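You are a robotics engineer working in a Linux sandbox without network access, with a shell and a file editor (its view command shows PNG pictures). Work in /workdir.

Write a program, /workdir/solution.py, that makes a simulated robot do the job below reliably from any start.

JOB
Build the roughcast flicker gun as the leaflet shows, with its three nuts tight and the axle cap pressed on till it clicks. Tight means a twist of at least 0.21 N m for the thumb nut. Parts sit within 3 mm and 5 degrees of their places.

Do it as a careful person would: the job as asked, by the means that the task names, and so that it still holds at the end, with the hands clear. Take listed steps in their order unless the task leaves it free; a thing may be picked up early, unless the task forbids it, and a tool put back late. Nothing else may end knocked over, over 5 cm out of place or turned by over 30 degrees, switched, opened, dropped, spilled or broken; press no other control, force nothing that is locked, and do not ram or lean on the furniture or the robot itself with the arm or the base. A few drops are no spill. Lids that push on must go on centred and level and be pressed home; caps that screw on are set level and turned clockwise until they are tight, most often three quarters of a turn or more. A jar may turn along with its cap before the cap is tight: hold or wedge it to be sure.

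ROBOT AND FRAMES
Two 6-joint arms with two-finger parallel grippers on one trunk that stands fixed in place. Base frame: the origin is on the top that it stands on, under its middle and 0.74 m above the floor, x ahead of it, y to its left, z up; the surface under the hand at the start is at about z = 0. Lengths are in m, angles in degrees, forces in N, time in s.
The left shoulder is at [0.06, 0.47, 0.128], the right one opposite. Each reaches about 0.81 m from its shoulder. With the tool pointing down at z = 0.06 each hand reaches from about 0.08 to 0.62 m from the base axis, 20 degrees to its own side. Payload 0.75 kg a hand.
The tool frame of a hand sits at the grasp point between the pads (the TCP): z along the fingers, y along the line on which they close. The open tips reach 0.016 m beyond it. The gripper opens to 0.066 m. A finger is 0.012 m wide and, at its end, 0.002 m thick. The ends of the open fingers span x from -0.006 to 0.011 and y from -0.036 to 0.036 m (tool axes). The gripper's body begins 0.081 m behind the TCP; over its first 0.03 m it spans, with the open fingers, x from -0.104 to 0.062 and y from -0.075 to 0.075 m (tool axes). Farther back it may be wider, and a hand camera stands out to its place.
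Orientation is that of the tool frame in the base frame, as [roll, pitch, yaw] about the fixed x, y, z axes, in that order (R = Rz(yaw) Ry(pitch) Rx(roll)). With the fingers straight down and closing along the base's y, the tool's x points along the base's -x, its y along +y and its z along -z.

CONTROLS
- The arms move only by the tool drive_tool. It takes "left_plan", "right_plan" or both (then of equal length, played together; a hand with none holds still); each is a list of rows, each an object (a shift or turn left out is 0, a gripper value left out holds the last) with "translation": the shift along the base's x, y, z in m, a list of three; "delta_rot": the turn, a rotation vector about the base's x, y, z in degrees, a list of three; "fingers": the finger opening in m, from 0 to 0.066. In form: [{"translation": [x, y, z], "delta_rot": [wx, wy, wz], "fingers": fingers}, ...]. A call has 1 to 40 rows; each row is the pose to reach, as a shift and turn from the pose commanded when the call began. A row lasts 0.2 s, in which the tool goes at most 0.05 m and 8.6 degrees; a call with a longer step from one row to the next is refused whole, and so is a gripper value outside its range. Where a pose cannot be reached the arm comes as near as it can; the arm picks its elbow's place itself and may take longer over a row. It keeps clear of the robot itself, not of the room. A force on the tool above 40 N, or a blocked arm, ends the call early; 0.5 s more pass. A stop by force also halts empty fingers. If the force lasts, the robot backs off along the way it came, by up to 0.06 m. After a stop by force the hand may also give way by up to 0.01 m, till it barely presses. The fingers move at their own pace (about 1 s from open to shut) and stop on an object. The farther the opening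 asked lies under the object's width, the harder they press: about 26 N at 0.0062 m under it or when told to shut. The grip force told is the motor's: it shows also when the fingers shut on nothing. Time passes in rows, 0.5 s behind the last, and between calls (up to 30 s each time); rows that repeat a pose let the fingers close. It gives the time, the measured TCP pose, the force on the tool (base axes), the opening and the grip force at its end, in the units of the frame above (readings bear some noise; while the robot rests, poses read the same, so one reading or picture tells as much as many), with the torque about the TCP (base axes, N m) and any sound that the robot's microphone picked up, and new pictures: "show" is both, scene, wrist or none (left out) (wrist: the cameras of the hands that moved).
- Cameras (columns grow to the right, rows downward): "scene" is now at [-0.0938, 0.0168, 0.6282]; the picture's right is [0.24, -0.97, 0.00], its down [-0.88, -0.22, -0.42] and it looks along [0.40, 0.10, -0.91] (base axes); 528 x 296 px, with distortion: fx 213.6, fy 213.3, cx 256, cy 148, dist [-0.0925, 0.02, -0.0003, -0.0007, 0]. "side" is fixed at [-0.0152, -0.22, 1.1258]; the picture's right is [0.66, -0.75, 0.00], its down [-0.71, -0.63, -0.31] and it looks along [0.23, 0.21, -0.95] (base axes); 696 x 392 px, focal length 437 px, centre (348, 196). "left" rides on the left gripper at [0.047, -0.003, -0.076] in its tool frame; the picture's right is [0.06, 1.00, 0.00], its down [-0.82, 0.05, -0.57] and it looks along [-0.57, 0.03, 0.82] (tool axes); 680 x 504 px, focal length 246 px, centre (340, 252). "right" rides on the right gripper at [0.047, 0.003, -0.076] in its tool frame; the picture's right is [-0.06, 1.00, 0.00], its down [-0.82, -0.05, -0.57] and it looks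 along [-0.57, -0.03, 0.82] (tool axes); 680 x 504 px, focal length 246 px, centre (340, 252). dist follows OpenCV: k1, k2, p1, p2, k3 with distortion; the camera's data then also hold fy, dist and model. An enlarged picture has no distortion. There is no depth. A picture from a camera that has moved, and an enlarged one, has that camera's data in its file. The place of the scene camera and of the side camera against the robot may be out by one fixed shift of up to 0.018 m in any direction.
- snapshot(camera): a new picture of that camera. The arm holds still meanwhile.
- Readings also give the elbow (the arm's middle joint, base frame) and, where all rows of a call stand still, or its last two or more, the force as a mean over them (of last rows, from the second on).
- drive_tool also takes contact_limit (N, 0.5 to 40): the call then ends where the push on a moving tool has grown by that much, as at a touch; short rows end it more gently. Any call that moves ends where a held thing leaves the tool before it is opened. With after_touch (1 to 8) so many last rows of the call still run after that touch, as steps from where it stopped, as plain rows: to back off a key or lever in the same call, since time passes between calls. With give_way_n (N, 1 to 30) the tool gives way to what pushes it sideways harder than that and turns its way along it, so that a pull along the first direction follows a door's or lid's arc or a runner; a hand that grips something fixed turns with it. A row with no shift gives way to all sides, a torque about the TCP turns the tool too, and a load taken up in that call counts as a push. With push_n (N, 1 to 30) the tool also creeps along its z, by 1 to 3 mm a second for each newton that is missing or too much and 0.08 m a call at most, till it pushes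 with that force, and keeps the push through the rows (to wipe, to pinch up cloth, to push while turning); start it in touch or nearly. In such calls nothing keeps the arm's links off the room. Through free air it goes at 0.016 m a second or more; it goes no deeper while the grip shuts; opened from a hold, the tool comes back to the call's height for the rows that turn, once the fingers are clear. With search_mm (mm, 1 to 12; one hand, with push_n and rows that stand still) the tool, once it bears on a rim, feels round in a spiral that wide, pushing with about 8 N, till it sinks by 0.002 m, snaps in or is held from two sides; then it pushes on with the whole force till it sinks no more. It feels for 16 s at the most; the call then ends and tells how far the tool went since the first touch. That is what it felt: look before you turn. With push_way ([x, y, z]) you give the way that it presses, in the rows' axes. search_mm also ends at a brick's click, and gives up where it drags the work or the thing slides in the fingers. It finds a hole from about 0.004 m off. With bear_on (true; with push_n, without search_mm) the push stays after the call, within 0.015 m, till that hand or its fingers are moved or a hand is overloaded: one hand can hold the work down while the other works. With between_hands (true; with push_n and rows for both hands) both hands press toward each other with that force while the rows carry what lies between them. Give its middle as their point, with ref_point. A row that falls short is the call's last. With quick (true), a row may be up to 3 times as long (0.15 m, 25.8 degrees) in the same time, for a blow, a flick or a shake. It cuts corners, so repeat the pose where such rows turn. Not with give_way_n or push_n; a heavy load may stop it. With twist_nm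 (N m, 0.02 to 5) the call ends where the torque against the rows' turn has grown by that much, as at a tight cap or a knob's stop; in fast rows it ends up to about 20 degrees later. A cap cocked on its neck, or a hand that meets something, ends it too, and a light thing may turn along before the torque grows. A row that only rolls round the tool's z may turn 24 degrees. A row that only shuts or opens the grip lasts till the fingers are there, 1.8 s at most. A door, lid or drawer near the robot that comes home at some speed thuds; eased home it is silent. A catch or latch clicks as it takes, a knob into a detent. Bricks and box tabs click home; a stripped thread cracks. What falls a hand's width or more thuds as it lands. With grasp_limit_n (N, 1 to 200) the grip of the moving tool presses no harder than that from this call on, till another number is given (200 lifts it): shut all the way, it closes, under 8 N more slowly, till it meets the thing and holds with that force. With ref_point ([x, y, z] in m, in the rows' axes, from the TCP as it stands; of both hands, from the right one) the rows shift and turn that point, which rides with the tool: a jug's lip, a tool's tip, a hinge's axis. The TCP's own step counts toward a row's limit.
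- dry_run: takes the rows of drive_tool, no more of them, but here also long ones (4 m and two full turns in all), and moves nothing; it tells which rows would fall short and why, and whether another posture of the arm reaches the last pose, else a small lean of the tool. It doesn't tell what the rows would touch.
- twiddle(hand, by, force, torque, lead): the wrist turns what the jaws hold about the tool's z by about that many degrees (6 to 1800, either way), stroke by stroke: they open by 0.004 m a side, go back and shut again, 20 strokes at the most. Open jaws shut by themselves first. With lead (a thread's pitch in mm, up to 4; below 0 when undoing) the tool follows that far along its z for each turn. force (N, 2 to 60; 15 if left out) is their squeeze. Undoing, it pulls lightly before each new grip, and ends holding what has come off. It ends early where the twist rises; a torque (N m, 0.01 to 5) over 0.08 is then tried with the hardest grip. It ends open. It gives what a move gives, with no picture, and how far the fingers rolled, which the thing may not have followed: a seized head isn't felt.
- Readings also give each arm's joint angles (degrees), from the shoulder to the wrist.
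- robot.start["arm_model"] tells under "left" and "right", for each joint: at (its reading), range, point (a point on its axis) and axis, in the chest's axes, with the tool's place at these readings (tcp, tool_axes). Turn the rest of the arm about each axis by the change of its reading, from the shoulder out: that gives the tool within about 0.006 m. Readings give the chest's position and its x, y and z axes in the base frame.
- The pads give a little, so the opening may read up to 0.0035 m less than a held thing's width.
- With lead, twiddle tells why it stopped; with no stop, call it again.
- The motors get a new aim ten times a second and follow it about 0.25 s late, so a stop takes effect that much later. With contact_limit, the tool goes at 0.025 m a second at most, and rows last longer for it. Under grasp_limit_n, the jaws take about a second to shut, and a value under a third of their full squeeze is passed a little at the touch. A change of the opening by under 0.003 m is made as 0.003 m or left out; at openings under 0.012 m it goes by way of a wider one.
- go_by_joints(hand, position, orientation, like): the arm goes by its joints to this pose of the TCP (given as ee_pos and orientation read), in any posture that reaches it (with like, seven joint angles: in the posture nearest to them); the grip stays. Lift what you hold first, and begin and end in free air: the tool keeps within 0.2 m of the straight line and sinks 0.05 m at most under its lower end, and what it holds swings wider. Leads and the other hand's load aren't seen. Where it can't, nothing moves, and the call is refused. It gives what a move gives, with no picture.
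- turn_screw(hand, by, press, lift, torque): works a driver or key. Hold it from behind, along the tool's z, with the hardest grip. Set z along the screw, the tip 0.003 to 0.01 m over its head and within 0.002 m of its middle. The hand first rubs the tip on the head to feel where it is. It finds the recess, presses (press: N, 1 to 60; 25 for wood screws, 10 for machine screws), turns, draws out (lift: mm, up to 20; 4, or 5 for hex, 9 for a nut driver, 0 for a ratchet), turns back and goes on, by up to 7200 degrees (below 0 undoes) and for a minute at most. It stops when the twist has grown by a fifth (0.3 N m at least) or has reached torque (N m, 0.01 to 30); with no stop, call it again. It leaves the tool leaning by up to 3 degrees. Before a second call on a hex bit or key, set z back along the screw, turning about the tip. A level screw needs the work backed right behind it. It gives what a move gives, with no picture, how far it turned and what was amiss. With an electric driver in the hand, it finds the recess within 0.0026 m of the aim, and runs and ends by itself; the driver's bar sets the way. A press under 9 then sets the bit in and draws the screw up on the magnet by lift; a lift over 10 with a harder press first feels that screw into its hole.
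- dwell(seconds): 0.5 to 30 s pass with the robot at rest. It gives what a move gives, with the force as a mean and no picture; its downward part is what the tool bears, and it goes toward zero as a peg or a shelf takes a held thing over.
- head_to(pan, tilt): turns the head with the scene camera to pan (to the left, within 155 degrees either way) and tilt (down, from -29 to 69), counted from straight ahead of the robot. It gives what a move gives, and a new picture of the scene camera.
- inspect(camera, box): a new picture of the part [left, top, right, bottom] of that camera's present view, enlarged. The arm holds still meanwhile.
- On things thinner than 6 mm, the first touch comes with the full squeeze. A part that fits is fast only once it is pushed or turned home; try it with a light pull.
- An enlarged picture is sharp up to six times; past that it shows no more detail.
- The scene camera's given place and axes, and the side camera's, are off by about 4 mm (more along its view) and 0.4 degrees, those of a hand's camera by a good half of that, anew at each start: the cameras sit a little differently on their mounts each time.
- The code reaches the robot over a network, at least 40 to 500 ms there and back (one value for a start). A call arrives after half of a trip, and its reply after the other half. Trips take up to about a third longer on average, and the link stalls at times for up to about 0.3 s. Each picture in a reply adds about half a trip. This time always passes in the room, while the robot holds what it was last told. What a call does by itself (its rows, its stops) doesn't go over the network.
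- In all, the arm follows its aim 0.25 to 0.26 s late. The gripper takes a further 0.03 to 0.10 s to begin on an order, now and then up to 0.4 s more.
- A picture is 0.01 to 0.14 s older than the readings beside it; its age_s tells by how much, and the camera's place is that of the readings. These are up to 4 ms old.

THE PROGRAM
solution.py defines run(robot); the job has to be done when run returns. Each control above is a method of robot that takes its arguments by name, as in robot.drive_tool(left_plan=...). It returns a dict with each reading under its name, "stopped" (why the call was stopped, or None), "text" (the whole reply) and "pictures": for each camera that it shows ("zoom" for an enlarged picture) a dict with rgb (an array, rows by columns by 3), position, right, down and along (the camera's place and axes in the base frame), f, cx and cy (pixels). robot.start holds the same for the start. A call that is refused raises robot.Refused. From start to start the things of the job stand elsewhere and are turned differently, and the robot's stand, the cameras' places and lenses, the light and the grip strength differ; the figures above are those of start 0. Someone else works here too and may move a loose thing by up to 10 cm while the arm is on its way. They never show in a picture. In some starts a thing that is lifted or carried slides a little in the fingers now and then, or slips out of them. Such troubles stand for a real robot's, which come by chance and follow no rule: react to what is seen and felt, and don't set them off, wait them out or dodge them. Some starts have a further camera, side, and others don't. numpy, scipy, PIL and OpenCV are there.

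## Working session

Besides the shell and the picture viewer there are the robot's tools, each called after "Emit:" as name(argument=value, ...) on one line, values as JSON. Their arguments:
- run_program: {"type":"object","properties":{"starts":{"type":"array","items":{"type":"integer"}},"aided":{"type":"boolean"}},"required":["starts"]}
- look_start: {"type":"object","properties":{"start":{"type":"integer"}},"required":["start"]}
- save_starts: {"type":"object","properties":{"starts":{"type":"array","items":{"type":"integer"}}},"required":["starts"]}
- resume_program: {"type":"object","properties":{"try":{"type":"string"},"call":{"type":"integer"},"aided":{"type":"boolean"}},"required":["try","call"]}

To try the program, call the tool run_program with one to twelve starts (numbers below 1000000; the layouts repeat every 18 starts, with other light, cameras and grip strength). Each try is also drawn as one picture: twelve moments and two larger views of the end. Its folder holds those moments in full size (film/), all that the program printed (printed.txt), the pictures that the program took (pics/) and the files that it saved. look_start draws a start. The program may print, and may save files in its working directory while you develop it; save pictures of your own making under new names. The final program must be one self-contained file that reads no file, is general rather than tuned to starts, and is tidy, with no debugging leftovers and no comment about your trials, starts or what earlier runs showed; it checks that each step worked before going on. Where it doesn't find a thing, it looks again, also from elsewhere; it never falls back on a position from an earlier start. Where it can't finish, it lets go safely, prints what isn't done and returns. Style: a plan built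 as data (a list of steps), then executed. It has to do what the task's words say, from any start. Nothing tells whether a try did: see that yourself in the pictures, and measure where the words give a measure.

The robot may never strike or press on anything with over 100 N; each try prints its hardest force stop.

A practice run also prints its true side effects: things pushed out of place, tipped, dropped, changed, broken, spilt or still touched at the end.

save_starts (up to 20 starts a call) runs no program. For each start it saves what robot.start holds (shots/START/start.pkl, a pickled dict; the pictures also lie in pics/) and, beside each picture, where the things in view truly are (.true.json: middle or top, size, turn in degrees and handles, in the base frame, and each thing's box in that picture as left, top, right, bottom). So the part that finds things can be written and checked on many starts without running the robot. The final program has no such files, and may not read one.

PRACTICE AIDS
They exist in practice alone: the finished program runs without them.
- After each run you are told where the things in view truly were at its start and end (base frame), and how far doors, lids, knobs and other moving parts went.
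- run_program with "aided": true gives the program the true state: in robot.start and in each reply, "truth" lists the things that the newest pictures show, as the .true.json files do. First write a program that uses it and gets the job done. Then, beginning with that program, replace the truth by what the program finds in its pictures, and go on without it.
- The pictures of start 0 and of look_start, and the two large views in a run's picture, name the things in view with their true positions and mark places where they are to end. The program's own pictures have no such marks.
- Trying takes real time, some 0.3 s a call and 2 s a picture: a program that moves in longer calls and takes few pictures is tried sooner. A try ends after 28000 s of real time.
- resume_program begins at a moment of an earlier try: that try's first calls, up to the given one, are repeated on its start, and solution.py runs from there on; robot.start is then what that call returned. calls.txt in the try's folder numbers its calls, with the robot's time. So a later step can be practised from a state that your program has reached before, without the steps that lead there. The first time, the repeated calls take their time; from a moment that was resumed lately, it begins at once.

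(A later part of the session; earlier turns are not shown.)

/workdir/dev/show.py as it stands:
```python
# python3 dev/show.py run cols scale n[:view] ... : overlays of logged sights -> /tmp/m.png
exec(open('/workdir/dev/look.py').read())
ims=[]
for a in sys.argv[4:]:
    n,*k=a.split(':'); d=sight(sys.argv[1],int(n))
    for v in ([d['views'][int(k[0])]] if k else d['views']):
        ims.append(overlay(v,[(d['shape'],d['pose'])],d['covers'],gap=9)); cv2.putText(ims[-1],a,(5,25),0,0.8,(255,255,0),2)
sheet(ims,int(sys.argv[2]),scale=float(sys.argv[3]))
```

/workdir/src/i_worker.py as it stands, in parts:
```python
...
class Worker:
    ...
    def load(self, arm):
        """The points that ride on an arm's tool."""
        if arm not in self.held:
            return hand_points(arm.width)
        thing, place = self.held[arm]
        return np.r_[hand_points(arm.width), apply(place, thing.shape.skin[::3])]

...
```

```bash
cd /workdir && grep -n -m1 "== first wheel" runs/029_start21/trace.txt; awk '/== first wheel/{c++} c==1' runs/029_start21/trace.txt | cut -c1-140 | head -44; echo; awk '/== second wheel/{c++} c==1' runs/029_start19/trace.txt | cut -c1-140 | head -30
```

```text
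42:129 247s == first wheel left 2.38 <157.6 -122.1 0.0 y-13.2 t0.0> <0.1 -0.5 27.6 y-75.0 t170.0> -270 54.00
129 247s == first wheel left 2.38 <157.6 -122.1 0.0 y-13.2 t0.0> <0.1 -0.5 27.6 y-75.0 t170.0> -270 54.00
133 256s sight#15 wheel <158.1 -122.0 0.5 y-12.7 t0.1> d [ 0.5  0.2  0.5 -0.  -0.1  0.5] m 0.82/0.78 seen 1.02
135 259s at grip [ 0.35  0.31 -0.37] [ 0.35  0.31 -0.37  0.18 -0.27  0.1 ]
136 261s shut 30.80 [ 0.72  0.22  1.09  0.18 -0.07  0.1 ]
139 262s sight#16 wheel <159.2 -124.2 54.0 y-12.8 t0.6> d [ 0.3 -0.6 -0.8 -0.2 -0.1 -0.1] m 0.72/0.70 seen 1.04
139 262s in hand 30.80 [ 0.32 -0.39 -1.06 -0.19 -0.06 -0.1 ]
140 262s sight#17 frame <339.2 18.9 -0.1 y-84.9 t0.0> d [-0.  -0.  -0.1 -0.  -0.  -0. ] m 0.47/0.44 seen 0.85
143 267s sight#18 wheel <251.4 -30.7 195.7 y5.2 t0.5> d [ 0.1 -0.1 -0.2 -0.1 -0.1  0.2] m 0.69/0.65 seen 1.01
143 267s in hand 30.80 [ 0.09 -0.14 -0.16 -0.11 -0.15  0.22]
144 267s sight#19 shaft <339.5 18.8 4.6 y-86.6 t0.5> d [ 0.1  0.1 -0.3  0.4  0.4 -1.7] m 0.71/0.69 seen 0.93
146 272s above [-1.15 -0.4   6.33 -0.3   0.03  0.01]
147 273s peck [ 0.62 -0.26 -3.76 -0.27 -0.07 -0.01] [ 5.1 -9.3  2.2]
148 278s down [ 2.    0.53 59.53 -0.32 -0.06  0.04] [-1.2  1.4  9.7] None
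149 279s down [ 2.15  0.48 59.54 -0.39 -0.18  0.05] [-1.   2.9  9.4] None
150 280s down [ 2.14  0.38 59.54 -0.39 -0.18  0.05] [-0.3  1.4  9.9] None
152 284s sight#20 frame <339.4 18.9 -0.1 y-84.9 t0.0> d [-1.1  1.3 -0.1 -0.  -0.  -0. ] m 0.79/0.75 seen 0.77
155 286s sight#21 wheel <239.4 20.3 196.3 y3.1 t0.5> d [-0.   0.  -0.  -0.1 -0.1 -0.1] m 0.68/0.62 seen 0.98
155 286s in hand 30.80 [ 0.06 -0.09 -0.04 -0.07 -0.11 -0.13]
156 286s sight#22 shaft <339.9 19.4 2.4 y-84.4 t0.2> d [ 0.5 -0.8 -2.1 -0.7  0.   2.2] m 0.70/0.67 seen 0.23
158 292s above [-0.52 -0.54  9.02 -0.54 -0.03 -0.03]
159 293s peck [-0.16 -1.   -2.48 -0.45 -0.01  0.03] [ 4.6 -7.5  2.2]
160 296s peck [ 0.12  0.5  -5.97 -0.23 -0.05  0.34] [ 3.9 -6.8  1.6]
161 301s down [-0.41 -0.18 59.58 -0.39 -0.18  0.02] [0.2 0.8 2.1] stopped in row 19 (left hand): the force on the tool changed by as much as
162 303s down [-1.13  0.59 59.45  0.24  0.2  -0.19] [-4.5  4.2  9.4] None
163 304s down [-1.14  0.49 59.45  0.24  0.2  -0.19] [-4.5  6.2  9.7] None
165 307s sight#23 frame <339.4 19.1 -0.1 y-85.0 t0.0> d [-0.9 -1.  -0.1 -0.  -0.  -0.1] m 0.80/0.78 seen 0.75
169 310s sight#24 wheel <426.6 71.5 192.0 y5.5 t0.3> d [ 0.  -0.1 -0.1 -0.2 -0.1 -0. ] m 0.72/0.64 seen 0.97
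169 310s in hand 30.80 [ 0.   -0.13 -0.13 -0.24 -0.09 -0.02]
170 310s sight#25 shaft <338.8 18.7 2.3 y-82.9 t0.2> d [ 1.5 -0.2 -0.2  0.2 -0.2  1.6] m 0.72/0.64 seen 0.41
172 315s above [-1.54 -0.08 11.12 -0.37 -0.31 -0.  ]
173 317s peck [-0.73 -0.75 -1.88 -0.18 -0.26 -0.05] [ 3.8 -7.3  1.5]
174 319s peck [ 0.69  0.42 -6.38 -0.11 -0.15  0.42] [ 4.8 -7.7  0.6]
175 324s down [ 0.28  0.69 60.26  0.02 -0.4  -0.04] [-3.   3.5 -3.7] stopped in row 19 (left hand): the force on the tool changed by as much
176 326s down [ 0.03  0.27 59.52  0.12  0.04 -0.29] [ 1.7 -1.1  1.6] stopped in row 2 (left hand): the force on the tool changed by as much 
177 328s down [ 0.2  -0.79 59.63 -0.37 -0.09 -0.21] [0.  0.1 1.5] stopped in row 2 (left hand): the force on the tool changed by as much as 
179 332s sight#26 frame <339.4 19.1 -0.1 y-84.9 t0.0> d [-0.9  0.6 -0.1 -0.  -0.   0. ] m 0.79/0.75 seen 0.77
183 335s sight#27 wheel <277.1 -14.9 192.6 y7.0 t0.2> d [-0.1  0.   0.2 -0.1  0.2  0. ] m 0.69/0.65 seen 0.98
183 335s in hand 30.80 [-0.05  0.06  0.07 -0.06  0.18  0.04]
184 335s sight#28 shaft <339.7 19.6 2.2 y-85.2 t0.0> d [ 0.   0.3 -0.1  0.   0.2 -2.4] m 0.75/0.73 seen 0.20
186 340s above [-0.5   0.17  6.25 -0.08 -0.04  0.1 ]
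187 341s peck [-0.32 -0.32 -5.44 -0.08 -0.04  0.15] [ 5.9 -9.2  0.8]
188 346s down [ 0.85 -1.28 59.64 -0.3  -0.39 -0.34] [-0.8  0.  11.3] None
189 347s down [ 0.84 -1.38 59.64 -0.3  -0.39 -0.34] [-1.6  0.6 10.4] None
190 348s down [ 0.94 -1.54 59.64 -0.39 -0.41 -0.34] [-0.7 -0.2 10.5] None

157 301s == second wheel left 1.26 <250.9 351.4 -0.0 y74.9 t0.0> <0.1 -0.5 27.6 y-75.0 t170.0> -270 24.00
161 308s sight#24 wheel <250.8 350.8 0.5 y74.8 t0.1> d [-0.6 -0.1  0.5 -0.1  0.  -0. ] m 0.83/0.79 seen 0.97
163 312s at grip [ 0.37  0.67 -0.65] [ 0.37  0.67 -0.65  0.09 -0.17 -0.41]
164 314s shut 30.70 [ 0.95  1.08  0.4  -0.09  0.05 -0.41]
167 316s sight#25 wheel <250.7 351.7 49.2 y75.1 t0.4> d [ 1.1 -0.2 -0.3 -0.4 -0.4  0.1] m 0.79/0.74 seen 1.05
167 316s in hand 30.70 [ 1.2  -0.12 -0.37 -0.35 -0.44  0.09]
168 316s sight#26 frame <363.6 35.8 -0.0 y-88.6 t0.0> d [ 0.7  1.9 -0.  -0.   0.  -0. ] m 0.86/0.85 seen 0.85
171 324s sight#27 wheel <277.1 -12.7 190.1 y-4.3 t0.5> d [-0.  -0.1 -0.2  0.2  0.2 -0. ] m 0.70/0.61 seen 1.05
171 324s in hand 30.70 [-0.05 -0.03 -0.25  0.23  0.19  0.01]
172 324s sight#28 shaft <362.4 36.0 5.1 y-90.1 t0.3> d [ 0.6 -1.5 -1.4  0.   0.2  4.1] m 0.68/0.59 seen 0.60
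174 330s above [-1.44  0.14  2.01  0.28  0.08 -0.19]
175 331s peck [ 1.17  0.1  -5.55  0.04 -0.12 -0.16] [ 6.  -9.4  1.9]
176 337s down [ 2.24 -0.16 31.13 -0.4  -0.45 -0.25] [ 1.2 -0.2  0.5] stopped in row 19 (left hand): the force on the tool changed by as much
177 339s down [ 1.03  0.23 31.68 -0.1  -0.14 -0.05] [-4.   3.5 -3.8] stopped in row 2 (left hand): the force on the tool changed by as much 
178 341s down [ 1.08  0.19 31.21  0.39  0.25  0.07] [ 1.7 -1.4  0.4] stopped in row 2 (left hand): the force on the tool changed by as much 
180 344s sight#29 frame <363.4 35.9 0.0 y-88.6 t0.0> d [-1.2  1.5  0.  -0.  -0.  -0. ] m 0.83/0.78 seen 0.76
184 348s sight#30 wheel <264.9 37.5 194.1 y0.1 t0.3> d [-0.  -0.1 -0.  -0.1 -0.2 -0.2] m 0.70/0.63 seen 1.04
184 348s in hand 30.70 [ 0.09 -0.08 -0.03 -0.1  -0.22 -0.18]
185 348s sight#31 shaft <362.6 36.8 4.8 y-89.8 t0.3> d [ 0.4 -1.3 -0.3  0.  -0.1  0.3] m 0.70/0.63 seen 0.23
187 353s above [-0.84  0.64  5.39  0.12 -0.06 -0.18]
188 354s peck [ 0.24  0.16 -2.85 -0.19 -0.39 -0.06] [ 5.6 -8.   2.2]
189 357s peck [ 0.53  0.15 -3.05 -0.42 -0.37  0.2 ] [ 2.7 -5.6  1. ]
191 360s above [-0.99 -0.46  7.57 -0.03 -0.    0.13]
192 361s peck [ 0.88 -0.44 -4.88 -0.22 -0.29 -0.09] [ 4.6 -8.4  2.1]
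193 366s down [ 1.32 -1.02 30.94 -0.59 -0.39 -0.44] [-1.1  1.   0. ] stopped in row 19 (left hand): the force on the tool changed by as much
194 368s down [ 1.38 -1.07 30.88 -0.67 -0.52 -0.23] [ 1.4 -1.4  1.7] stopped in row 2 (left hand): the force on the tool changed by as much 
195 370s down [ 1.52 -1.17 30.89 -0.63 -0.62 -0.32] [-1.1  0.9 12.2] None
197 373s sight#32 frame <362.9 36.6 -0.0 y-88.8 t0.0> d [-0.9  0.9 -0.  -0.   0.  -0.2] m 0.81/0.79 seen 0.77
201 377s sight#33 wheel <451.2 89.7 192.7 y0.2 t0.1> d [-0.  -0.   0.  -0.1  0.1  0. ] m 0.70/0.64 seen 1.04
201 377s in hand 30.70 [-0.03 -0.04 -0.08 -0.1   0.09  0.03]
```

```bash
cd /workdir && grep -B7 -m2 "TROUBLE tighten" runs/029_start19/trace.txt | cut -c1-170; echo; grep -B6 -m1 "TROUBLE tighten" runs/029_start18/trace.txt | cut -c1-170; echo;  grep -B6 -m1 "TROUBLE tighten" runs/029_start23/trace.txt | cut -c1-170; cat > dev/lg.py <<'E'
# python3 dev/lg.py run_folder a b : the calls a..b of a try
import pickle,sys,numpy as np
np.set_printoptions(precision=1,suppress=True,linewidth=200)
st,log=pickle.load(open(sys.argv[1]+'/log.pkl','rb')); base=int(sys.argv[4]) if len(sys.argv)>4 else 0
for k in range(int(sys.argv[2]),int(sys.argv[3])+1):
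    n,tag,kw,r,t=log[k-1-base]; side='left' if 'left_plan' in kw or 'left' in (kw.get('hand'),kw.get('camera')) else 'right'
    rows=kw.get(side+'_plan',[]); o={a:b for a,b in kw.items() if a not in(side+'_plan','box','hand','position','orientation','like')}
    print(k,n,side[0],len(rows),'f=%s'%rows[0].get('fingers') if rows else '',o or '',*([np.array(r[side+'_ee_pos'])*1000,'w %.1f'%(r[side+'_width']*1000),'F',r[side+'_finger_force'],r[side+'_contact_force'],r.get('heard') or '',(r['stopped'] or '')[:60]] if side+'_ee_pos' in r else []))
E
python3 dev/lg.py runs/029_start19 650 662 | cut -c1-170
```

```text
645 1059s tighten -6.83 0.18 25.30 [-4.3  3.   3.2]
646 1060s tighten -5.69 0.14 25.30 [-6.3  6.4  1.8]
647 1061s tighten -5.48 0.15 25.30 [-5.1  6.2  1.7]
648 1062s tighten -5.48 0.11 25.30 [-6.   6.8  1.8]
649 1063s tighten -5.49 0.23 25.30 [-5.2  5.6  0.5]
654 1068s sight#115 nut <443.8 117.8 121.3 y-133.1 t2.4> d [-0.2  1.1 -0.4  2.3 -0.3 -6.1] m 0.68/0.64 seen 0.86
655 1070s regrip [ -1.27  -0.83  -1.02  -2.38   0.43 341.  ] [-42.61  33.82  54.31  -5.7   91.68 176.  ] [ -2.42 -21.26  30.57] 2.75
660 1082s TROUBLE tighten the first nut the fingers did not close on the nut
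675 1098s survey#116 gone new missing []
683 1115s sight#117 nut <442.3 119.5 120.5 y-139.7 t2.0> d [-0.1 -2.3 -0.8  2.   0.1 -6.6] m 0.74/0.66 seen 0.87
684 1117s regrip [  0.44   2.95  -4.69  -2.42   0.41 170.84] [-40.89  37.    51.84  -5.74  91.05   5.84] [16.34  2.44 15.77] 2.76
688 1126s TROUBLE tighten the first nut the fingers did not close on the nut

579 867s stroke 164.32 0.09 26.80 [ 0.5 -2.4  6.7] None
584 872s sight#105 nut <371.6 43.5 124.5 y162.9 t0.2> d [ 0.1 -0.4 -1.   0.1  0.2 -0.8] m 0.73/0.66 seen 0.94
585 874s regrip [ 0.16  0.28 -0.22 -0.24 -0.2  -0.14] [ -52.23   36.71   51.51   -3.95   92.11 -165.14] [-1.32  1.   17.08] 0.28
587 879s stroke 164.65 0.09 25.10 [ 3.3 -5.1  7.9] None
592 884s sight#106 nut <371.5 43.1 123.3 y-167.0 t0.2> d [ 0.1  0.3 -1.1  0.1  0.1 -0.2] m 0.67/0.62 seen 0.94
593 886s regrip [-1.1  -1.34  0.23 -0.65 -0.17 -0.34] [ -53.52   35.14   52.07   -4.35   91.97 -165.34] [ -3.92 -12.14  29.54] 1.44
596 891s TROUBLE tighten the second nut the fingers did not close on the nut

516 766s stroke 164.45 0.05 25.00 [ 2.8 -4.3  2.9] None
521 772s sight#97 nut <429.0 26.6 127.6 y51.2 t0.0> d [  0.1  -0.1  -1.3  -0.    0.  -14.2] m 0.77/0.76 seen 0.95
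522 773s regrip [-0.03 -0.17  0.89  0.13 -0.32  0.21] [ -50.99   46.18   34.32    1.     93.63 -164.79] [ 0.68  0.07 16.79] 6.11
524 778s stroke 164.54 0.06 25.00 [ 3.6 -5.   6.9] None
529 784s sight#98 nut <429.1 26.7 126.7 y96.1 t0.1> d [ 0.1 -0.1 -0.9 -0.   0.1 14.3] m 0.75/0.74 seen 0.94
530 785s regrip [-1.16 -1.04  0.23 -0.37 -0.49 -0.07] [ -52.11   46.14   32.25    0.5    94.54 -165.07] [ -5.95 -12.26  28.78] 7.31
533 790s TROUBLE tighten the second nut the fingers did not close on the nut
650 drive_tool l 2 f=0.05  [431.  115.2 140.6] w 50.0 F 0.1 [-4.6, 2.9, 2.9]  
651 drive_tool l 1 f=None  [431.  112.1 159.6] w 50.3 F 0.2 [0.2, 0.1, -3.4]  
652 drive_tool l 8 f=None  [425.6 106.7 169.6] w 50.3 F 0.1 [-3.0, 2.8, -3.1]  
653 snapshot l 0  {'camera': 'left'}
654 inspect l 0  {'camera': 'left'}
655 drive_tool l 3 f=None  [427.4 105.6 154.9] w 49.8 F 0.1 [0.8, -5.1, 14.2]  
656 drive_tool l 1 f=0.0  [442.7 119.6 154.1] w 0.0 F 25.2 [-0.6, 4.5, 6.2]  
657 drive_tool l 1 f=0.05  [425.4 101.6 154.9] w 49.8 F 0.1 [-0.8, -5.4, 11.5]  
658 drive_tool l 23 f=None  [422.3  94.  200.6] w 50.3 F 0.1 [2.7, -1.7, 2.3]  
659 drive_tool l 18 f=None  [419.9  91.8 202. ] w 50.3 F 0.1 [-4.5, 5.1, -3.3]  
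660 drive_tool l 7 f=None  [420.   91.5 202.4] w 50.3 F 0.0 [-5.1, 5.3, -4.0]  
661 drive_tool l 18 f=None  [418.9  86.7 196.1] w 50.3 F 0.1 [0.9, -2.4, -0.8]  
662 drive_tool l 18 f=None  [419.1  91.1 205.7] w 50.3 F 0.0 [-6.7, 7.9, -4.4]  
```

```bash
cd /workdir && awk '/STATE s14/{c++} c==1' runs/029_start19/trace.txt | cut -c1-150 | grep -v sight | head -44
```

```text
522 879s STATE s14 522
531 891s regrip [ 0.44 -0.32  1.03 -0.12 -0.88  0.45] [ -40.99   31.77   59.41   -3.44   89.88 -164.55] [ 1.77  3.13 16.02] 0.21
533 896s stroke 164.43 0.05 26.70 [ 0.2 -0.9  6.8] None
539 905s regrip [ 0.19  0.12  0.53 -0.17 -0.63 -0.05] [ -41.19   31.99   59.5    -3.5    89.75 -165.05] [ 0.03  1.13 14.66] 0.18
541 910s stroke 164.36 0.08 25.00 [ 2.1 -3.4  4.4] None
547 919s regrip [ 0.36 -0.16  0.64 -0.07 -0.48  0.14] [ -41.01   31.7    59.85   -3.4    89.68 -164.86] [ 1.59  2.55 16.6 ] 0.07
549 924s stroke 164.36 0.07 25.00 [ 1.3 -2.7  7.8] None
555 933s regrip [ 0.18 -0.15  0.71 -0.08 -0.57 -0.01] [ -41.18   31.7    60.15   -3.4    89.37 -165.01] [ 1.04  1.03 16.14] 0.08
557 938s stroke 164.40 0.09 26.50 [ 1.1 -2.5  3. ] None
563 947s regrip [ 0.08 -0.11  0.74 -0.06 -0.54 -0.21] [ -41.28   31.74   60.36   -3.38   89.2  -165.21] [ 0.97  0.23 15.67] 0.10
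565 952s stroke 164.54 0.10 26.70 [-0.5 -0.1  1.6] None
571 961s regrip [ 0.36 -0.06  0.47 -0.22 -0.57  0.12] [ -40.97   31.82   60.28   -3.55   88.96 -164.88] [ 0.46  2.34 16.66] 0.28
573 969s stroke -38.81 -0.27 25.00 [ 1.7 -0.6 -0.1] stopped in row 16 (left hand): the torque grew by the amount asked; the commanded pose is now the 
580 976s regrip [ 0.01 -0.12  0.57  0.08 -0.52  0.08] [-41.37  31.56  60.79  -3.24  88.79 -34.92] [-0.05 -0.47 16.6 ] 0.11
582 978s tighten -31.42 0.11 25.30 [-5.2  3.4 -0.4]
583 980s tighten -27.44 0.11 25.30 [-4.9  3.1  1.1]
584 980s tighten -23.43 0.19 25.30 [ 2.4 -3.2  8.5]
585 982s tighten -19.23 0.18 25.30 [-1.6 -0.4  4.7]
586 983s tighten -15.30 0.14 25.30 [-6.2  2.7  0.7]
587 984s tighten -11.61 0.13 25.30 [-1.9  0.1  2.8]
588 985s tighten -7.61 0.15 25.30 [-2.7  0.2  2.2]
589 986s tighten -3.05 0.16 25.30 [ 3.2 -5.2  7.9]
590 987s tighten 0.56 0.18 25.30 [-5.   3.   1.3]
591 988s tighten 4.57 0.18 25.30 [-2.7 -0.3  4. ]
592 989s tighten 8.47 0.20 25.00 [ 2.  -2.2  6.6]
593 990s tighten 12.72 0.16 25.00 [-1.   0.3  3.2]
599 998s regrip [ 0.26  0.21 -0.04 -0.1   0.13 -0.12] [ -41.07   32.07   59.93   -3.42   89.53 -165.12] [ 0.96  1.74 16.85] 0.32
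601 1006s stroke 6.33 -0.14 25.00 [-2.6  1.3 -2.7] stopped in row 22 (left hand): the torque grew by the amount asked; the commanded pose is now the m
608 1013s regrip [ 0.26 -0.1   0.64 -0.22 -0.7   0.08] [-41.09  31.63  60.9   -3.55  88.53 -34.92] [ 0.87 -1.18 16.09] 0.28
610 1015s tighten -31.05 0.07 26.70 [-2.3  0.7  2.5]
611 1016s tighten -27.42 0.12 26.70 [-4.4  2.2  1.1]
612 1017s tighten -23.35 0.10 26.70 [-6.2  3.1  0.1]
613 1018s tighten -19.53 0.14 26.70 [-0.6  0.6  4.1]
614 1019s tighten -15.41 0.14 26.70 [ 3.3 -4.3  8.8]
615 1020s tighten -11.42 0.17 26.70 [-3.5  2.   0.9]
616 1021s tighten -7.51 0.15 26.70 [ 0.6 -1.5  7.7]
617 1022s tighten -3.52 0.17 26.70 [-0.2  0.   4.6]
618 1023s tighten 0.79 0.15 26.70 [-1.1 -0.4  2.3]
619 1024s tighten 4.43 0.19 26.70 [ 4.3 -5.5  9. ]
620 1025s tighten 8.44 0.19 26.70 [-2.7  1.4  2.4]
621 1026s tighten 12.64 0.18 26.70 [-1.9  0.2  3.1]
627 1033s regrip [-0.14  0.07  0.3  -0.08 -0.39 -0.08] [ -41.47   31.98   60.34   -3.4    88.89 -165.08] [-0.71 -1.36 16.24] 0.08
629 1038s stroke -119.69 -0.15 26.50 [ 2.3 -1.3  1.4] stopped in row 6 (left hand): the torque grew by the amount asked; the commanded pose is now the
636 1049s regrip [ 0.58 -0.43  1.03 -2.29 -0.72  0.38] [-40.8   33.93  56.77  -5.62  90.4  -34.62] [-2.74  2.33 17.08] 2.30
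```

```bash
cd /workdir && for s in 18 20 21 22 23; do echo "== $s"; awk '/stroke/{a=a" "$5; l=$4} /tighten -?[0-9]/{t=t" "$5; e=$4} /STATE s(15|17|19)/{print "idle",a,"stop",l,"| tighten",t,"end",e; a="";t=""}' runs/029_start$s/trace.txt; done
```

```text
== 18
idle  0.09 0.05 0.09 0.06 0.05 0.07 -0.23 stop 94.02 | tighten  0.28 0.12 0.10 0.14 0.22 0.36 0.39 end -7.96
idle  0.12 0.08 0.07 0.09 0.09 -0.09 -0.17 -0.19 -0.12 stop 8.41 | tighten  0.17 0.22 0.20 0.20 0.22 0.26 0.22 0.25 0.24 0.22 0.17 0.20 0.16 0.19 0.20 0.26 0.31 0.27 0.27 0.24 0.24 0.24 0.26 0.22 0.42 end -31.96
idle  0.13 0.09 0.09 0.12 0.10 0.09 -0.09 stop -29.87 | tighten  0.40 end -31.82
== 20
idle  0.09 0.09 0.06 0.08 0.06 0.08 -0.27 stop -4.36 | tighten  0.18 0.38 end -27.96
idle  0.06 0.07 0.09 0.09 0.13 0.07 -0.24 stop 130.16 | tighten  0.27 0.14 0.15 0.17 0.26 0.30 0.28 0.34 0.50 end 43.49
idle  0.07 0.08 0.12 0.14 0.11 0.11 -0.26 stop 58.98 | tighten  0.29 0.33 0.44 end -23.46
== 21
idle  0.07 0.06 0.09 0.10 0.11 0.15 -0.24 stop 97.00 | tighten  0.17 0.26 0.28 0.28 0.30 0.31 0.33 0.38 0.31 0.34 0.32 0.38 end 12.00
idle  -0.61 -0.18 0.09 0.06 0.09 0.09 -0.10 0.11 -0.12 -0.19 stop -154.18 | tighten  0.13 0.13 0.07 0.05 0.11 0.09 0.08 0.09 0.20 0.20 0.20 0.16 0.09 0.11 0.05 0.12 0.10 0.08 0.09 0.13 0.14 0.16 0.21 0.19 0.10 0.09 0.10 0.18 0.17 0.19 0.24 0.28 0.27 0.29 0.51 end 7.98
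idle  0.03 0.07 0.06 0.07 0.06 0.18 -0.25 stop -122.62 | tighten  0.30 0.32 0.34 0.35 0.32 0.35 0.35 0.40 end -3.51
== 22
idle  0.09 0.07 0.10 0.06 0.11 -0.14 0.09 -0.22 stop -121.33 | tighten  0.07 0.09 0.09 0.06 0.10 0.08 0.07 0.09 0.10 0.05 0.11 0.11 0.21 0.25 0.24 0.29 0.28 0.36 0.47 end -8.59
idle  0.08 0.12 0.07 0.10 0.04 -0.14 -0.19 stop 136.04 | tighten  0.08 0.09 0.09 0.05 0.07 0.10 0.11 0.10 0.09 0.09 0.09 0.11 0.33 0.45 end -27.97
idle  0.05 0.09 0.10 0.11 0.10 -0.11 -0.16 -0.25 stop -135.86 | tighten  0.05 0.07 0.20 0.12 0.13 0.16 0.15 0.19 0.15 0.16 0.20 0.20 0.22 0.20 0.31 0.27 0.28 0.25 0.27 0.29 0.22 0.29 0.25 0.25 0.39 0.42 end -27.93
== 23
idle  0.11 0.08 0.07 0.08 0.09 0.10 -0.25 stop 95.02 | tighten  0.46 end -32.30
idle  0.05 0.06 0.11 0.09 0.10 0.12 -0.10 -0.18 stop -76.66 | tighten  0.08 0.10 0.10 0.11 0.08 0.06 0.08 0.10 0.09 0.10 0.09 0.08 0.04 0.09 0.11 0.14 0.14 0.20 0.20 0.23 0.28 0.35 0.42 0.45 end 12.63
idle  0.09 0.10 0.07 0.08 0.13 0.10 -0.16 stop -16.99 | tighten  0.38 0.37 0.42 end -23.57
```

```bash
cd /workdir && awk '/STATE s14/{c++} c==1' runs/029_start19/trace.txt | cut -c1-150 | grep -E "sight|stroke|tighten -?[0-9].* 0.(2|3)" | cut -c1-120 | head -28; python3 - <<'E'
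import pickle,numpy as np
st,log=pickle.load(open('/workdir/runs/029_start19/log.pkl','rb'))
last=None
for k in range(520,660):
    tr=log[k][3].get('truth')
    if tr:
        a=[(t['name'][:9],np.round(np.array(t['centre'])*1000,1).tolist(),round(t['yaw'],1)) for t in tr if t['name'] in('flicker gun frame','upper side plate') or t['name']=='thumb nut' and t['centre'][2]>0.1]
        if a!=last and log[k][0]=='snapshot': print(k+1,a); last=a
E
```

```text
530 889s sight#104 nut <436.1 123.7 128.4 y26.7 t0.2> d [-0.1 -0.4 -0.2 -0.2  0.  -0.3] m 0.76/0.74 seen 0.94
533 896s stroke 164.43 0.05 26.70 [ 0.2 -0.9  6.8] None
538 902s sight#105 nut <435.7 124.6 127.2 y57.4 t0.2> d [ 0.6  0.8 -1.2 -0.1  0.1 -0.3] m 0.77/0.75 seen 0.96
541 910s stroke 164.36 0.08 25.00 [ 2.1 -3.4  4.4] None
546 916s sight#106 nut <435.8 124.8 126.1 y85.4 t0.2> d [ 0.2 -0.1 -1.1 -0.   0.2 -2.6] m 0.76/0.74 seen 0.93
549 924s stroke 164.36 0.07 25.00 [ 1.3 -2.7  7.8] None
554 930s sight#107 nut <435.9 124.9 125.0 y126.0 t0.2> d [ 0.1 -0.1 -1.2  0.   0.2  9.7] m 0.78/0.74 seen 0.94
557 938s stroke 164.40 0.09 26.50 [ 1.1 -2.5  3. ] None
562 944s sight#108 nut <435.8 124.9 123.9 y157.2 t0.2> d [ 0.   0.  -1.   0.1  0.1  0.5] m 0.78/0.77 seen 0.94
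565 952s stroke 164.54 0.10 26.70 [-0.5 -0.1  1.6] None
570 958s sight#109 nut <436.0 125.0 122.8 y-173.1 t0.1> d [-0.2 -0.1 -1.2  0.1  0.  -0.5] m 0.76/0.75 seen 0.94
573 969s stroke -38.81 -0.27 25.00 [ 1.7 -0.6 -0.1] stopped in row 16 (left hand): the torque grew by the amount asked; 
579 974s sight#110 nut <435.2 125.3 122.4 y61.0 t0.1> d [-0.2  0.9 -0.4 -0.   0.   0.2] m 0.76/0.74 seen 0.93
588 985s tighten -7.61 0.15 25.30 [-2.7  0.2  2.2]
592 989s tighten 8.47 0.20 25.00 [ 2.  -2.2  6.6]
593 990s tighten 12.72 0.16 25.00 [-1.   0.3  3.2]
598 995s sight#111 nut <435.9 125.1 122.1 y72.3 t0.1> d [ 0.2 -0.7 -0.2 -0.1  0.1 11.3] m 0.75/0.75 seen 0.92
601 1006s stroke 6.33 -0.14 25.00 [-2.6  1.3 -2.7] stopped in row 22 (left hand): the torque grew by the amount asked; t
607 1010s sight#112 nut <435.5 125.4 121.7 y-88.9 t0.1> d [-0.2 -0.5 -0.4 -0.  -0.1  9.9] m 0.75/0.73 seen 0.92
621 1026s tighten 12.64 0.18 26.70 [-1.9  0.2  3.1]
626 1031s sight#113 nut <436.1 125.0 121.3 y-80.5 t0.2> d [ 0.4  0.6 -0.4  0.1 -0.1  8.3] m 0.73/0.70 seen 0.91
629 1038s stroke -119.69 -0.15 26.50 [ 2.3 -1.3  1.4] stopped in row 6 (left hand): the torque grew by the amount asked;
635 1047s sight#114 nut <442.8 118.3 121.7 y-127.0 t2.1> d [ 1.5  9.4  0.4  2.1 -0.2 -1.4] m 0.70/0.67 seen 1.02
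640 1054s tighten -22.80 0.20 25.30 [-5.1  3.7  2.2]
641 1055s tighten -18.96 0.20 25.30 [-4.7  4.5  4.3]
642 1056s tighten -14.66 0.21 25.30 [-3.6  2.8  5. ]
649 1063s tighten -5.49 0.23 25.30 [-5.2  5.6  0.5]
654 1068s sight#115 nut <443.8 117.8 121.3 y-133.1 t2.4> d [-0.2  1.1 -0.4  2.3 -0.3 -6.1] m 0.68/0.64 seen 0.86
521 [('flicker g', [362.0, 42.0, 85.0], -89.0), ('upper sid', [362.0, 42.0, 130.0], -90.0), ('thumb nut', [431.0, 123.0, 135.0], -63.0)]
537 [('flicker g', [362.0, 43.0, 85.0], -89.0), ('upper sid', [362.0, 43.0, 130.0], -89.0), ('thumb nut', [431.0, 124.0, 134.0], -33.0)]
545 [('flicker g', [362.0, 43.0, 85.0], -89.0), ('upper sid', [362.0, 43.0, 130.0], -89.0), ('thumb nut', [431.0, 124.0, 133.0], -5.0)]
553 [('flicker g', [362.0, 43.0, 85.0], -89.0), ('upper sid', [362.0, 43.0, 130.0], -89.0), ('thumb nut', [431.0, 124.0, 132.0], 36.0)]
561 [('flicker g', [362.0, 43.0, 85.0], -89.0), ('upper sid', [362.0, 43.0, 130.0], -89.0), ('thumb nut', [431.0, 124.0, 131.0], 67.0)]
569 [('flicker g', [362.0, 43.0, 85.0], -89.0), ('upper sid', [362.0, 43.0, 130.0], -89.0), ('thumb nut', [431.0, 124.0, 130.0], 97.0)]
578 [('flicker g', [362.0, 43.0, 85.0], -89.0), ('upper sid', [362.0, 43.0, 130.0], -88.0), ('thumb nut', [431.0, 124.0, 129.0], -29.0)]
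597 [('flicker g', [362.0, 43.0, 85.0], -89.0), ('upper sid', [362.0, 43.0, 130.0], -88.0), ('thumb nut', [431.0, 124.0, 129.0], -78.0)]
606 [('flicker g', [362.0, 43.0, 85.0], -89.0), ('upper sid', [363.0, 44.0, 130.0], -89.0), ('thumb nut', [431.0, 124.0, 128.0], 121.0)]
625 [('flicker g', [362.0, 43.0, 85.0], -89.0), ('upper sid', [362.0, 43.0, 130.0], -88.0), ('thumb nut', [431.0, 124.0, 128.0], 70.0)]
634 [('flicker g', [362.0, 43.0, 85.0], -89.0), ('upper sid', [362.0, 43.0, 130.0], -88.0), ('thumb nut', [431.0, 124.0, 128.0], 23.0)]
653 [('flicker g', [362.0, 43.0, 85.0], -89.0), ('upper sid', [362.0, 43.0, 130.0], -89.0), ('thumb nut', [431.0, 124.0, 128.0], -13.0)]
```

```bash
cd /workdir && python3 dev/show.py 029_start19 2 0.6 113 114 && python3 dev/lg.py runs/029_start19 627 640 | cut -c1-170; python3 - <<'E'
import pickle,numpy as np
st,log=pickle.load(open('/workdir/runs/029_start19/log.pkl','rb'))
for k in range(626,640):
    r=log[k][3]
    if 'left_joint angles' in r: print(k+1,r['left_joint angles'],r['left_orientation'])
E
```

```text
627 drive_tool l 3 f=None  [430.9 126.9 139.2] w 49.8 F 0.2 [0.3, -0.6, 5.5]  
628 drive_tool l 1 f=0.0  [432.6 127.3 139.4] w 26.7 F 32.9 [-2.1, 0.5, 3.6]  
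629 drive_tool l 39 f=None {'twist_nm': 0.15} [431.  126.6 139.2] w 26.5 F 33.5 [2.3, -1.3, 1.4]  stopped in row 6 (left hand): the torque grew by the amount 
630 drive_tool l 2 f=0.05  [434.6 126.7 139.5] w 50.0 F 0.0 [0.9, -0.2, 7.0]  
631 drive_tool l 1 f=None  [423.7 117.9 152.8] w 50.5 F 0.0 [0.6, -0.8, -2.4]  
632 go_by_joints l 0   [418.5 114.1 158.5] w 50.5 F 0.0 [-6.6, 6.1, -2.3]  
633 drive_tool l 4 f=None  [419.2 113.7 158.1] w 50.5 F 0.0 [-3.7, 2.4, -1.3]  
634 snapshot l 0  {'camera': 'left'}
635 inspect l 0  {'camera': 'left'}
636 drive_tool l 3 f=None  [436.  120.2 141. ] w 50.5 F 0.0 [-1.2, 0.0, 0.3]  
637 drive_tool l 1 f=0.0  [437.8 123.1 139.7] w 25.5 F 33.1 [2.0, -0.6, 4.2]  
638 drive_tool l 1 f=None  [437.7 123.1 139.8] w 25.5 F 33.1 [-3.9, 3.2, 0.5]  
639 drive_tool l 1 f=None  [437.4 123.3 139.8] w 25.3 F 32.9 [-6.5, 5.9, 0.9]  
640 drive_tool l 1 f=None  [437.4 123.3 139.8] w 25.3 F 32.6 [-5.1, 3.7, 2.2]  
627 [41.4, 32.0, 0.0, 60.3, 3.5, 88.8, 165.0] [176.4, 0.3, -56.3]
628 [41.2, 31.9, 0.0, 60.5, 3.5, 88.4, 164.7] [176.4, -0.1, -56.4]
629 [41.3, 31.9, 0.0, 60.5, 3.7, 88.6, 119.5] [177.3, -2.7, -101.5]
630 [41.1, 31.9, 0.0, 60.4, 3.6, 87.9, 119.7] [178.0, -3.0, -101.2]
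631 [42.3, 31.3, 0.0, 59.0, 4.5, 90.0, 121.6] [177.4, -3.7, -100.5]
632 [42.5, 30.4, 0.0, 59.5, -174.3, -89.6, -57.8] [177.3, -5.0, -100.2]
633 [42.5, 30.7, 0.0, 59.1, -174.3, -89.9, -143.3] [-175.2, -3.1, 174.1]
636 [40.7, 34.0, 0.0, 56.7, -174.3, -90.5, -145.5] [-176.0, -4.1, 173.7]
637 [40.4, 34.1, 0.0, 56.7, -174.3, -90.6, -145.7] [-176.1, -4.4, 173.8]
638 [40.4, 34.1, 0.0, 56.7, -174.3, -90.7, -149.1] [-175.9, -4.2, 170.4]
639 [40.4, 34.3, 0.0, 56.5, -174.3, -91.0, -153.2] [-175.7, -4.1, 166.3]
640 [40.4, 34.3, 0.0, 56.4, -174.3, -91.1, -157.3] [-175.5, -3.8, 162.2]
```

View /tmp/m.png

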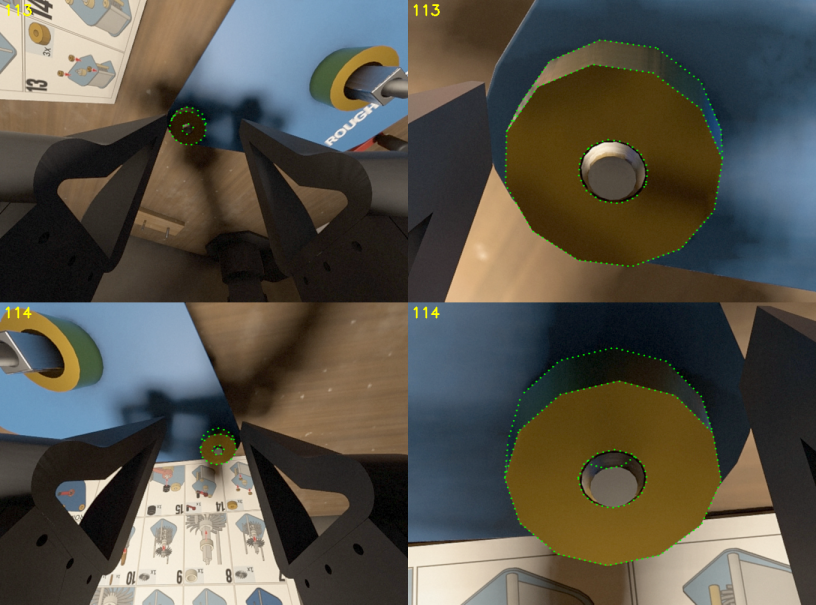

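```bash
cd /workdir && cat > dev/tr.py <<'E'
# python3 dev/tr.py folder name [min change]: when a thing truly moved
import pickle,sys,numpy as np
st,log=pickle.load(open(sys.argv[1]+'/log.pkl','rb')); last=None; lim=float(sys.argv[3]) if len(sys.argv)>3 else 2; out=[]
for k,l in enumerate(log):
    for t in l[3].get('truth') or []:
        if sys.argv[2] in t['name']:
            a=np.r_[np.array(t['centre'])*1000,t['yaw']]
            if last is None or abs(a-last).max()>=lim: out.append('%d:(%.0f %.0f %.0f y%.0f)'%(k+1,*a)); last=a
print(*out)
E
for s in 18 19 20 21 22 23; do echo "== $s"; python3 dev/tr.py runs/029_start$s "gun frame"; grep STATE runs/029_start$s/trace.txt | awk '{printf "%s=%s ",$4,$5} END{print ""}'; python3 - <<E
import pickle
st,log=pickle.load(open('/workdir/runs/029_start$s/log.pkl','rb'))
print('flips',[k+1 for k,l in enumerate(log) if l[0]=='go_by_joints' and l[3][l[2]['hand']+'_joint angles'][5]<0])
E
done
```

```text
== 18
1:(300 55 85 y-80) 679:(297 68 85 y-72)
s0=66 s1=66 s2=91 s3=127 s4=152 s5=176 s6=201 s7=225 s8=251 s9=275 s10=299 s11=322 s12=378 s13=403 s14=427 s15=503 s16=544 s17=750 s18=774 s19=844 s20=907 s21=937 s22=948 s23=949 
flips [679]
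== 19
1:(363 40 85 y-88) 234:(362 42 85 y-89) 658:(362 44 85 y-88) 685:(360 45 85 y-86)
s0=66 s1=86 s2=109 s3=132 s4=157 s5=281 s6=305 s7=329 s8=370 s9=398 s10=422 s11=445 s12=472 s13=497 s14=522 crash=775 
flips [632]
== 20
1:(342 35 85 y-88) 163:(341 37 85 y-89) 701:(340 39 85 y-89) 810:(340 45 85 y-84)
s0=66 s1=66 s2=91 s3=213 s4=242 s5=366 s6=395 s7=418 s8=443 s9=487 s10=530 s11=553 s12=594 s13=619 s14=642 s15=713 s16=742 s17=821 s18=845 s19=917 crash=1032 
flips [805]
== 21
1:(342 25 85 y-85) 543:(341 27 85 y-85) 1121:(339 25 85 y-85) 1340:(339 29 85 y-83) 1341:(334 32 89 y-81) 1343:(339 35 85 y-79) 1643:(337 34 85 y-79)
s0=66 s1=86 s2=129 s3=640 s4=666 s5=886 s6=918 s7=942 s8=973 s9=996 s10=1021 s11=1044 s12=1144 s13=1169 s14=1192 s15=1273 s16=1318 s17=1465 s18=1489 s19=1592 s20=1616 s21=1646 s22=1646 s23=1647 
flips []
== 22
1:(343 41 85 y-93)
s0=66 s1=66 s2=114 s3=156 s4=185 s5=254 s6=292 s7=315 s8=359 s9=382 s10=406 s11=429 s12=469 s13=494 s14=517 s15=621 s16=644 s17=735 s18=762 s19=881 s20=907 crash=964 
flips []
== 23
1:(357 43 85 y-85)
s0=66 s1=84 s2=108 s3=132 s4=156 s5=180 s6=205 s7=229 s8=254 s9=277 s10=301 s11=324 s12=364 s13=389 s14=412 s15=482 s16=505 s17=664 s18=689 s19=761 s20=785 s21=813 s22=813 s23=814 
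flips []
```

```bash
cd /workdir && awk '/STATE s16/{c++} c==1' runs/029_start21/trace.txt | cut -c1-150 | head -12; python3 dev/lg.py runs/029_start21 1319 1343 | cut -c1-170; awk '/STATE s15/{c++} c==1' runs/029_start21/trace.txt | cut -c1-150 | tail -n +8 | head -30
```

```text
1318 2135s STATE s16 1318
1327 2153s sight#251 nut <410.2 7.7 128.6 y-24.3 t0.1> d [ 0.6 -0.1  0.4 -0.   0.  -0.1] m 0.77/0.74 seen 0.96
1328 2156s regrip [ 0.31  0.8   0.06 -0.17 -0.06 -0.29] [ -51.99   47.37   32.43   -1.57   94.3  -165.29] [ 0.45  2.57 11.54] 6.21
1330 2160s stroke -20.66 -0.61 25.60 [ 2.6 -3.8  1.1] stopped in row 9 (left hand): the torque grew by the amount asked; the commanded pose is now the
1336 2165s sight#252 nut <410.3 7.8 127.7 y-163.5 t0.2> d [-0.2  0.  -0.9  0.2  0.1  5. ] m 0.78/0.73 seen 0.95
1337 2167s regrip [ 0.08 -0.83  2.52 -0.01 -1.45 -0.17] [ -52.21   45.69   35.17   -1.42   92.68 -165.17] [ 1.41  0.46 14.98] 6.76
1339 2172s stroke 117.01 -0.18 24.10 [-5.   5.7 -6.1] stopped in row 15 (left hand): the torque grew by the amount asked; the commanded pose is now th
1345 2179s sight#253 nut <411.0 23.2 127.5 y-101.4 t0.3> d [-15.3   1.8  -0.2   0.2  -0.2 -15.7] m 0.74/0.69 seen 0.97
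1346 2181s regrip [ 0.41 -0.22  0.9  -0.32 -0.67 -0.1 ] [ -50.88   45.94   34.18   -1.73   96.2  -165.1 ] [ 0.31  2.85 16.84] 4.01
1348 2186s stroke 164.36 0.09 25.10 [ 5.  -8.1  8.1] None
1353 2193s sight#254 nut <411.0 23.1 126.3 y-58.5 t0.1> d [ 0.1 -0.1 -1.2  0.  -0.1 12.3] m 0.80/0.76 seen 0.95
1354 2195s regrip [ 0.16 -0.28  1.27  0.07 -0.76  0.07] [ -51.14   46.74   33.17   -1.33   97.13 -164.93] [ 0.84  1.68 15.31] 3.27
1319 drive_tool r 21 f=None  [ 268.5 -372.8  309.5] w 39.1 F 0.1 [2.4, 2.0, 2.2]  
1320 drive_tool l 1 f=0.05  [261.  375.7 304.6] w 50.2 F 0.0 [0.6, 0.1, 0.3]  
1321 drive_tool l 23 f=None  [409.5  11.4 199.3] w 50.2 F 0.0 [-6.2, 9.4, -3.7]  
1322 drive_tool l 5 f=None  [409.2  11.8 154.2] w 50.2 F 0.0 [2.5, -3.0, 2.2]  
1323 drive_tool l 2 f=0.05  [409.2  11.8 153.8] w 50.2 F 0.1 [1.5, -1.5, 1.6]  
1324 drive_tool l 1 f=None  [395.6   4.7 168.5] w 50.2 F 0.1 [2.2, -1.2, -1.7]  
1325 drive_tool l 8 f=None  [396.    3.3 176.2] w 50.2 F 0.0 [1.5, -2.3, 0.1]  
1326 snapshot l 0  {'camera': 'left'}
1327 inspect l 0  {'camera': 'left'}
1328 drive_tool l 3 f=None  [411.2  13.  142. ] w 50.2 F 0.1 [-7.5, 8.7, -3.3]  
1329 drive_tool l 1 f=0.0  [408.7  11.8 141.9] w 26.8 F 33.5 [-0.4, -0.7, 3.4]  
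1330 drive_tool l 15 f=None {'twist_nm': 0.15} [409.3  11.3 139.3] w 25.6 F 32.7 [2.6, -3.8, 1.1]  stopped in row 9 (left hand): the torque grew by the amount 
1331 drive_tool l 2 f=0.05  [403.7   4.5 140.8] w 49.2 F 0.0 [-0.8, -0.7, 6.6]  
1332 drive_tool l 1 f=None  [400.1   6.1 156.7] w 49.6 F 0.1 [4.2, -4.0, 0.6]  
1333 go_by_joints l 0   [400.4   5.8 154.9] w 49.6 F 0.0 [3.1, -4.6, 0.3]  
1334 drive_tool l 7 f=None  [399.8   6.4 159.7] w 49.6 F 0.1 [-6.2, 7.1, -3.3]  
1335 snapshot l 0  {'camera': 'left'}
1336 inspect l 0  {'camera': 'left'}
1337 drive_tool l 3 f=None  [408.7  13.5 144.3] w 49.6 F 0.1 [2.7, -3.2, 2.2]  
1338 drive_tool l 1 f=0.0  [407.7  14.9 142.6] w 26.8 F 32.8 [-3.5, 4.5, 1.4]  
1339 drive_tool l 15 f=None {'twist_nm': 0.15} [407.2  10.9 139.8] w 24.1 F 33.5 [-5.0, 5.7, -6.1]  stopped in row 15 (left hand): the torque grew by the amount
1340 drive_tool l 2 f=0.05  [409.    3.6 141.8] w 48.5 F 0.0 [6.8, -8.7, 7.0]  
1341 drive_tool l 1 f=None  [401.4   9.1 150.8] w 50.7 F 1.2 [-1.9, 4.9, -12.1]  
1342 go_by_joints l 0   [404.   10.4 148. ] w 50.3 F 0.1 [-0.3, 1.3, -8.7]  
1343 drive_tool l 12 f=None  [404.2  11.2 152.2] w 50.2 F 0.1 [-4.1, 7.1, -2.9]  
1285 2090s sight#244 plate <338.2 21.2 116.5 y-84.7 t0.0> d [ 0.5  0.3 -0.  -0.  -0.   0.2] m 0.59/0.44 seen 0.85
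1288 2098s sight#245 nut <411.9 1.6 156.6 y-25.1 t0.7> d [ 0.   0.2  0.   0.1 -0.1  0. ] m 0.75/0.61 seen 0.89
1288 2098s in hand 25.10 [ 0.05  0.07 -0.1   0.08 -0.1   0.05]
1289 2098s sight#246 rod <409.5 8.2 -0.7 y-84.8 t0.0> d [-0.6 -0.  -0.6  0.  -0.   0. ] m 0.76/0.74 seen 0.25
1291 2102s above [-1.72  1.95 10.59  0.83 -0.11  0.26]
1292 2103s peck [-2.1   1.22 -0.31  0.68  0.04 -0.03] [6.4 8.3 1.3]
1293 2105s peck [-1.    0.13 -0.22  0.74 -0.38  0.23] [ 2.5  1.5 -0.8]
1295 2108s above [ 1.33 -1.43  8.99  0.23 -0.29 -0.08]
1296 2109s peck [ 1.1   1.04  3.79  1.02 -0.19 -0.26] [5.2 7.1 1.3]
1297 2112s peck [ 0.25  0.43  0.39  0.8  -0.2  -0.2 ] [ 3.2  5.5 -0.3]
1299 2114s above [ 0.3   0.74  8.69  0.42 -0.07 -0.18]
1300 2116s peck [-0.35  0.02 -3.61  0.43 -0.06 -0.  ] [7.  9.  1.2]
1301 2117s down [-0.07  0.76  4.89  0.61 -0.13 -0.  ] [5.9 7.7 0.9] None
1302 2118s down [-0.16  0.71  4.89  0.61 -0.13 -0.  ] [6.6 7.9 1.3] None
1303 2119s down [-0.21  0.58  4.99  0.61 -0.13 -0.  ] [6.9 7.1 1. ] None
1305 2120s sight#247 plate <338.5 21.4 116.3 y-84.8 t0.0> d [ 0.3  0.3 -0.2 -0.   0.  -0. ] m 0.76/0.75 seen 0.86
1308 2122s sight#248 nut <427.4 -23.1 163.8 y-25.0 t0.3> d [ 0.  -0.1  0.1  0.  -0.   0.1] m 0.77/0.64 seen 0.89
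1308 2122s in hand 25.10 [-0.    0.01 -0.02 -0.01 -0.01  0.09]
1309 2122s sight#249 rod <409.7 7.5 -0.0 y-84.8 t0.0> d [ 0.4 -0.2  0.   0.  -0.  -0. ] m 0.72/0.67 seen 0.93
1311 2127s above [ 0.83  0.26  8.67  0.2  -0.09 -0.1 ]
1312 2128s peck [-0.11  0.26 -3.33  0.42 -0.07  0.1 ] [6.6 8.6 1.6]
1313 2131s peck [-0.41  0.33 -5.23  0.48 -0.19  0.36] [ 2.6  2.9 -4.1]
1314 2132s down [-0.36  0.28  3.17  0.58 -0.23  0.36] [ 5.2  5.  -0.9] None
1318 2135s sight#250 nut <409.6 8.1 128.2 y-24.2 t0.1> d [-0.3  0.5 -0.8 -0.  -0.1  0.6] m 0.77/0.74 seen 0.98
1318 2135s seated set on the second nut (0.97 0.12) 1.51
1318 2135s STATE s16 1318
1327 2153s sight#251 nut <410.2 7.7 128.6 y-24.3 t0.1> d [ 0.6 -0.1  0.4 -0.   0.  -0.1] m 0.77/0.74 seen 0.96
1328 2156s regrip [ 0.31  0.8   0.06 -0.17 -0.06 -0.29] [ -51.99   47.37   32.43   -1.57   94.3  -165.29] [ 0.45  2.57 11.54] 6.21
1330 2160s stroke -20.66 -0.61 25.60 [ 2.6 -3.8  1.1] stopped in row 9 (left hand): the torque grew by the amount asked; the commanded pose is now the
1336 2165s sight#252 nut <410.3 7.8 127.7 y-163.5 t0.2> d [-0.2  0.  -0.9  0.2  0.1  5. ] m 0.78/0.73 seen 0.95
```

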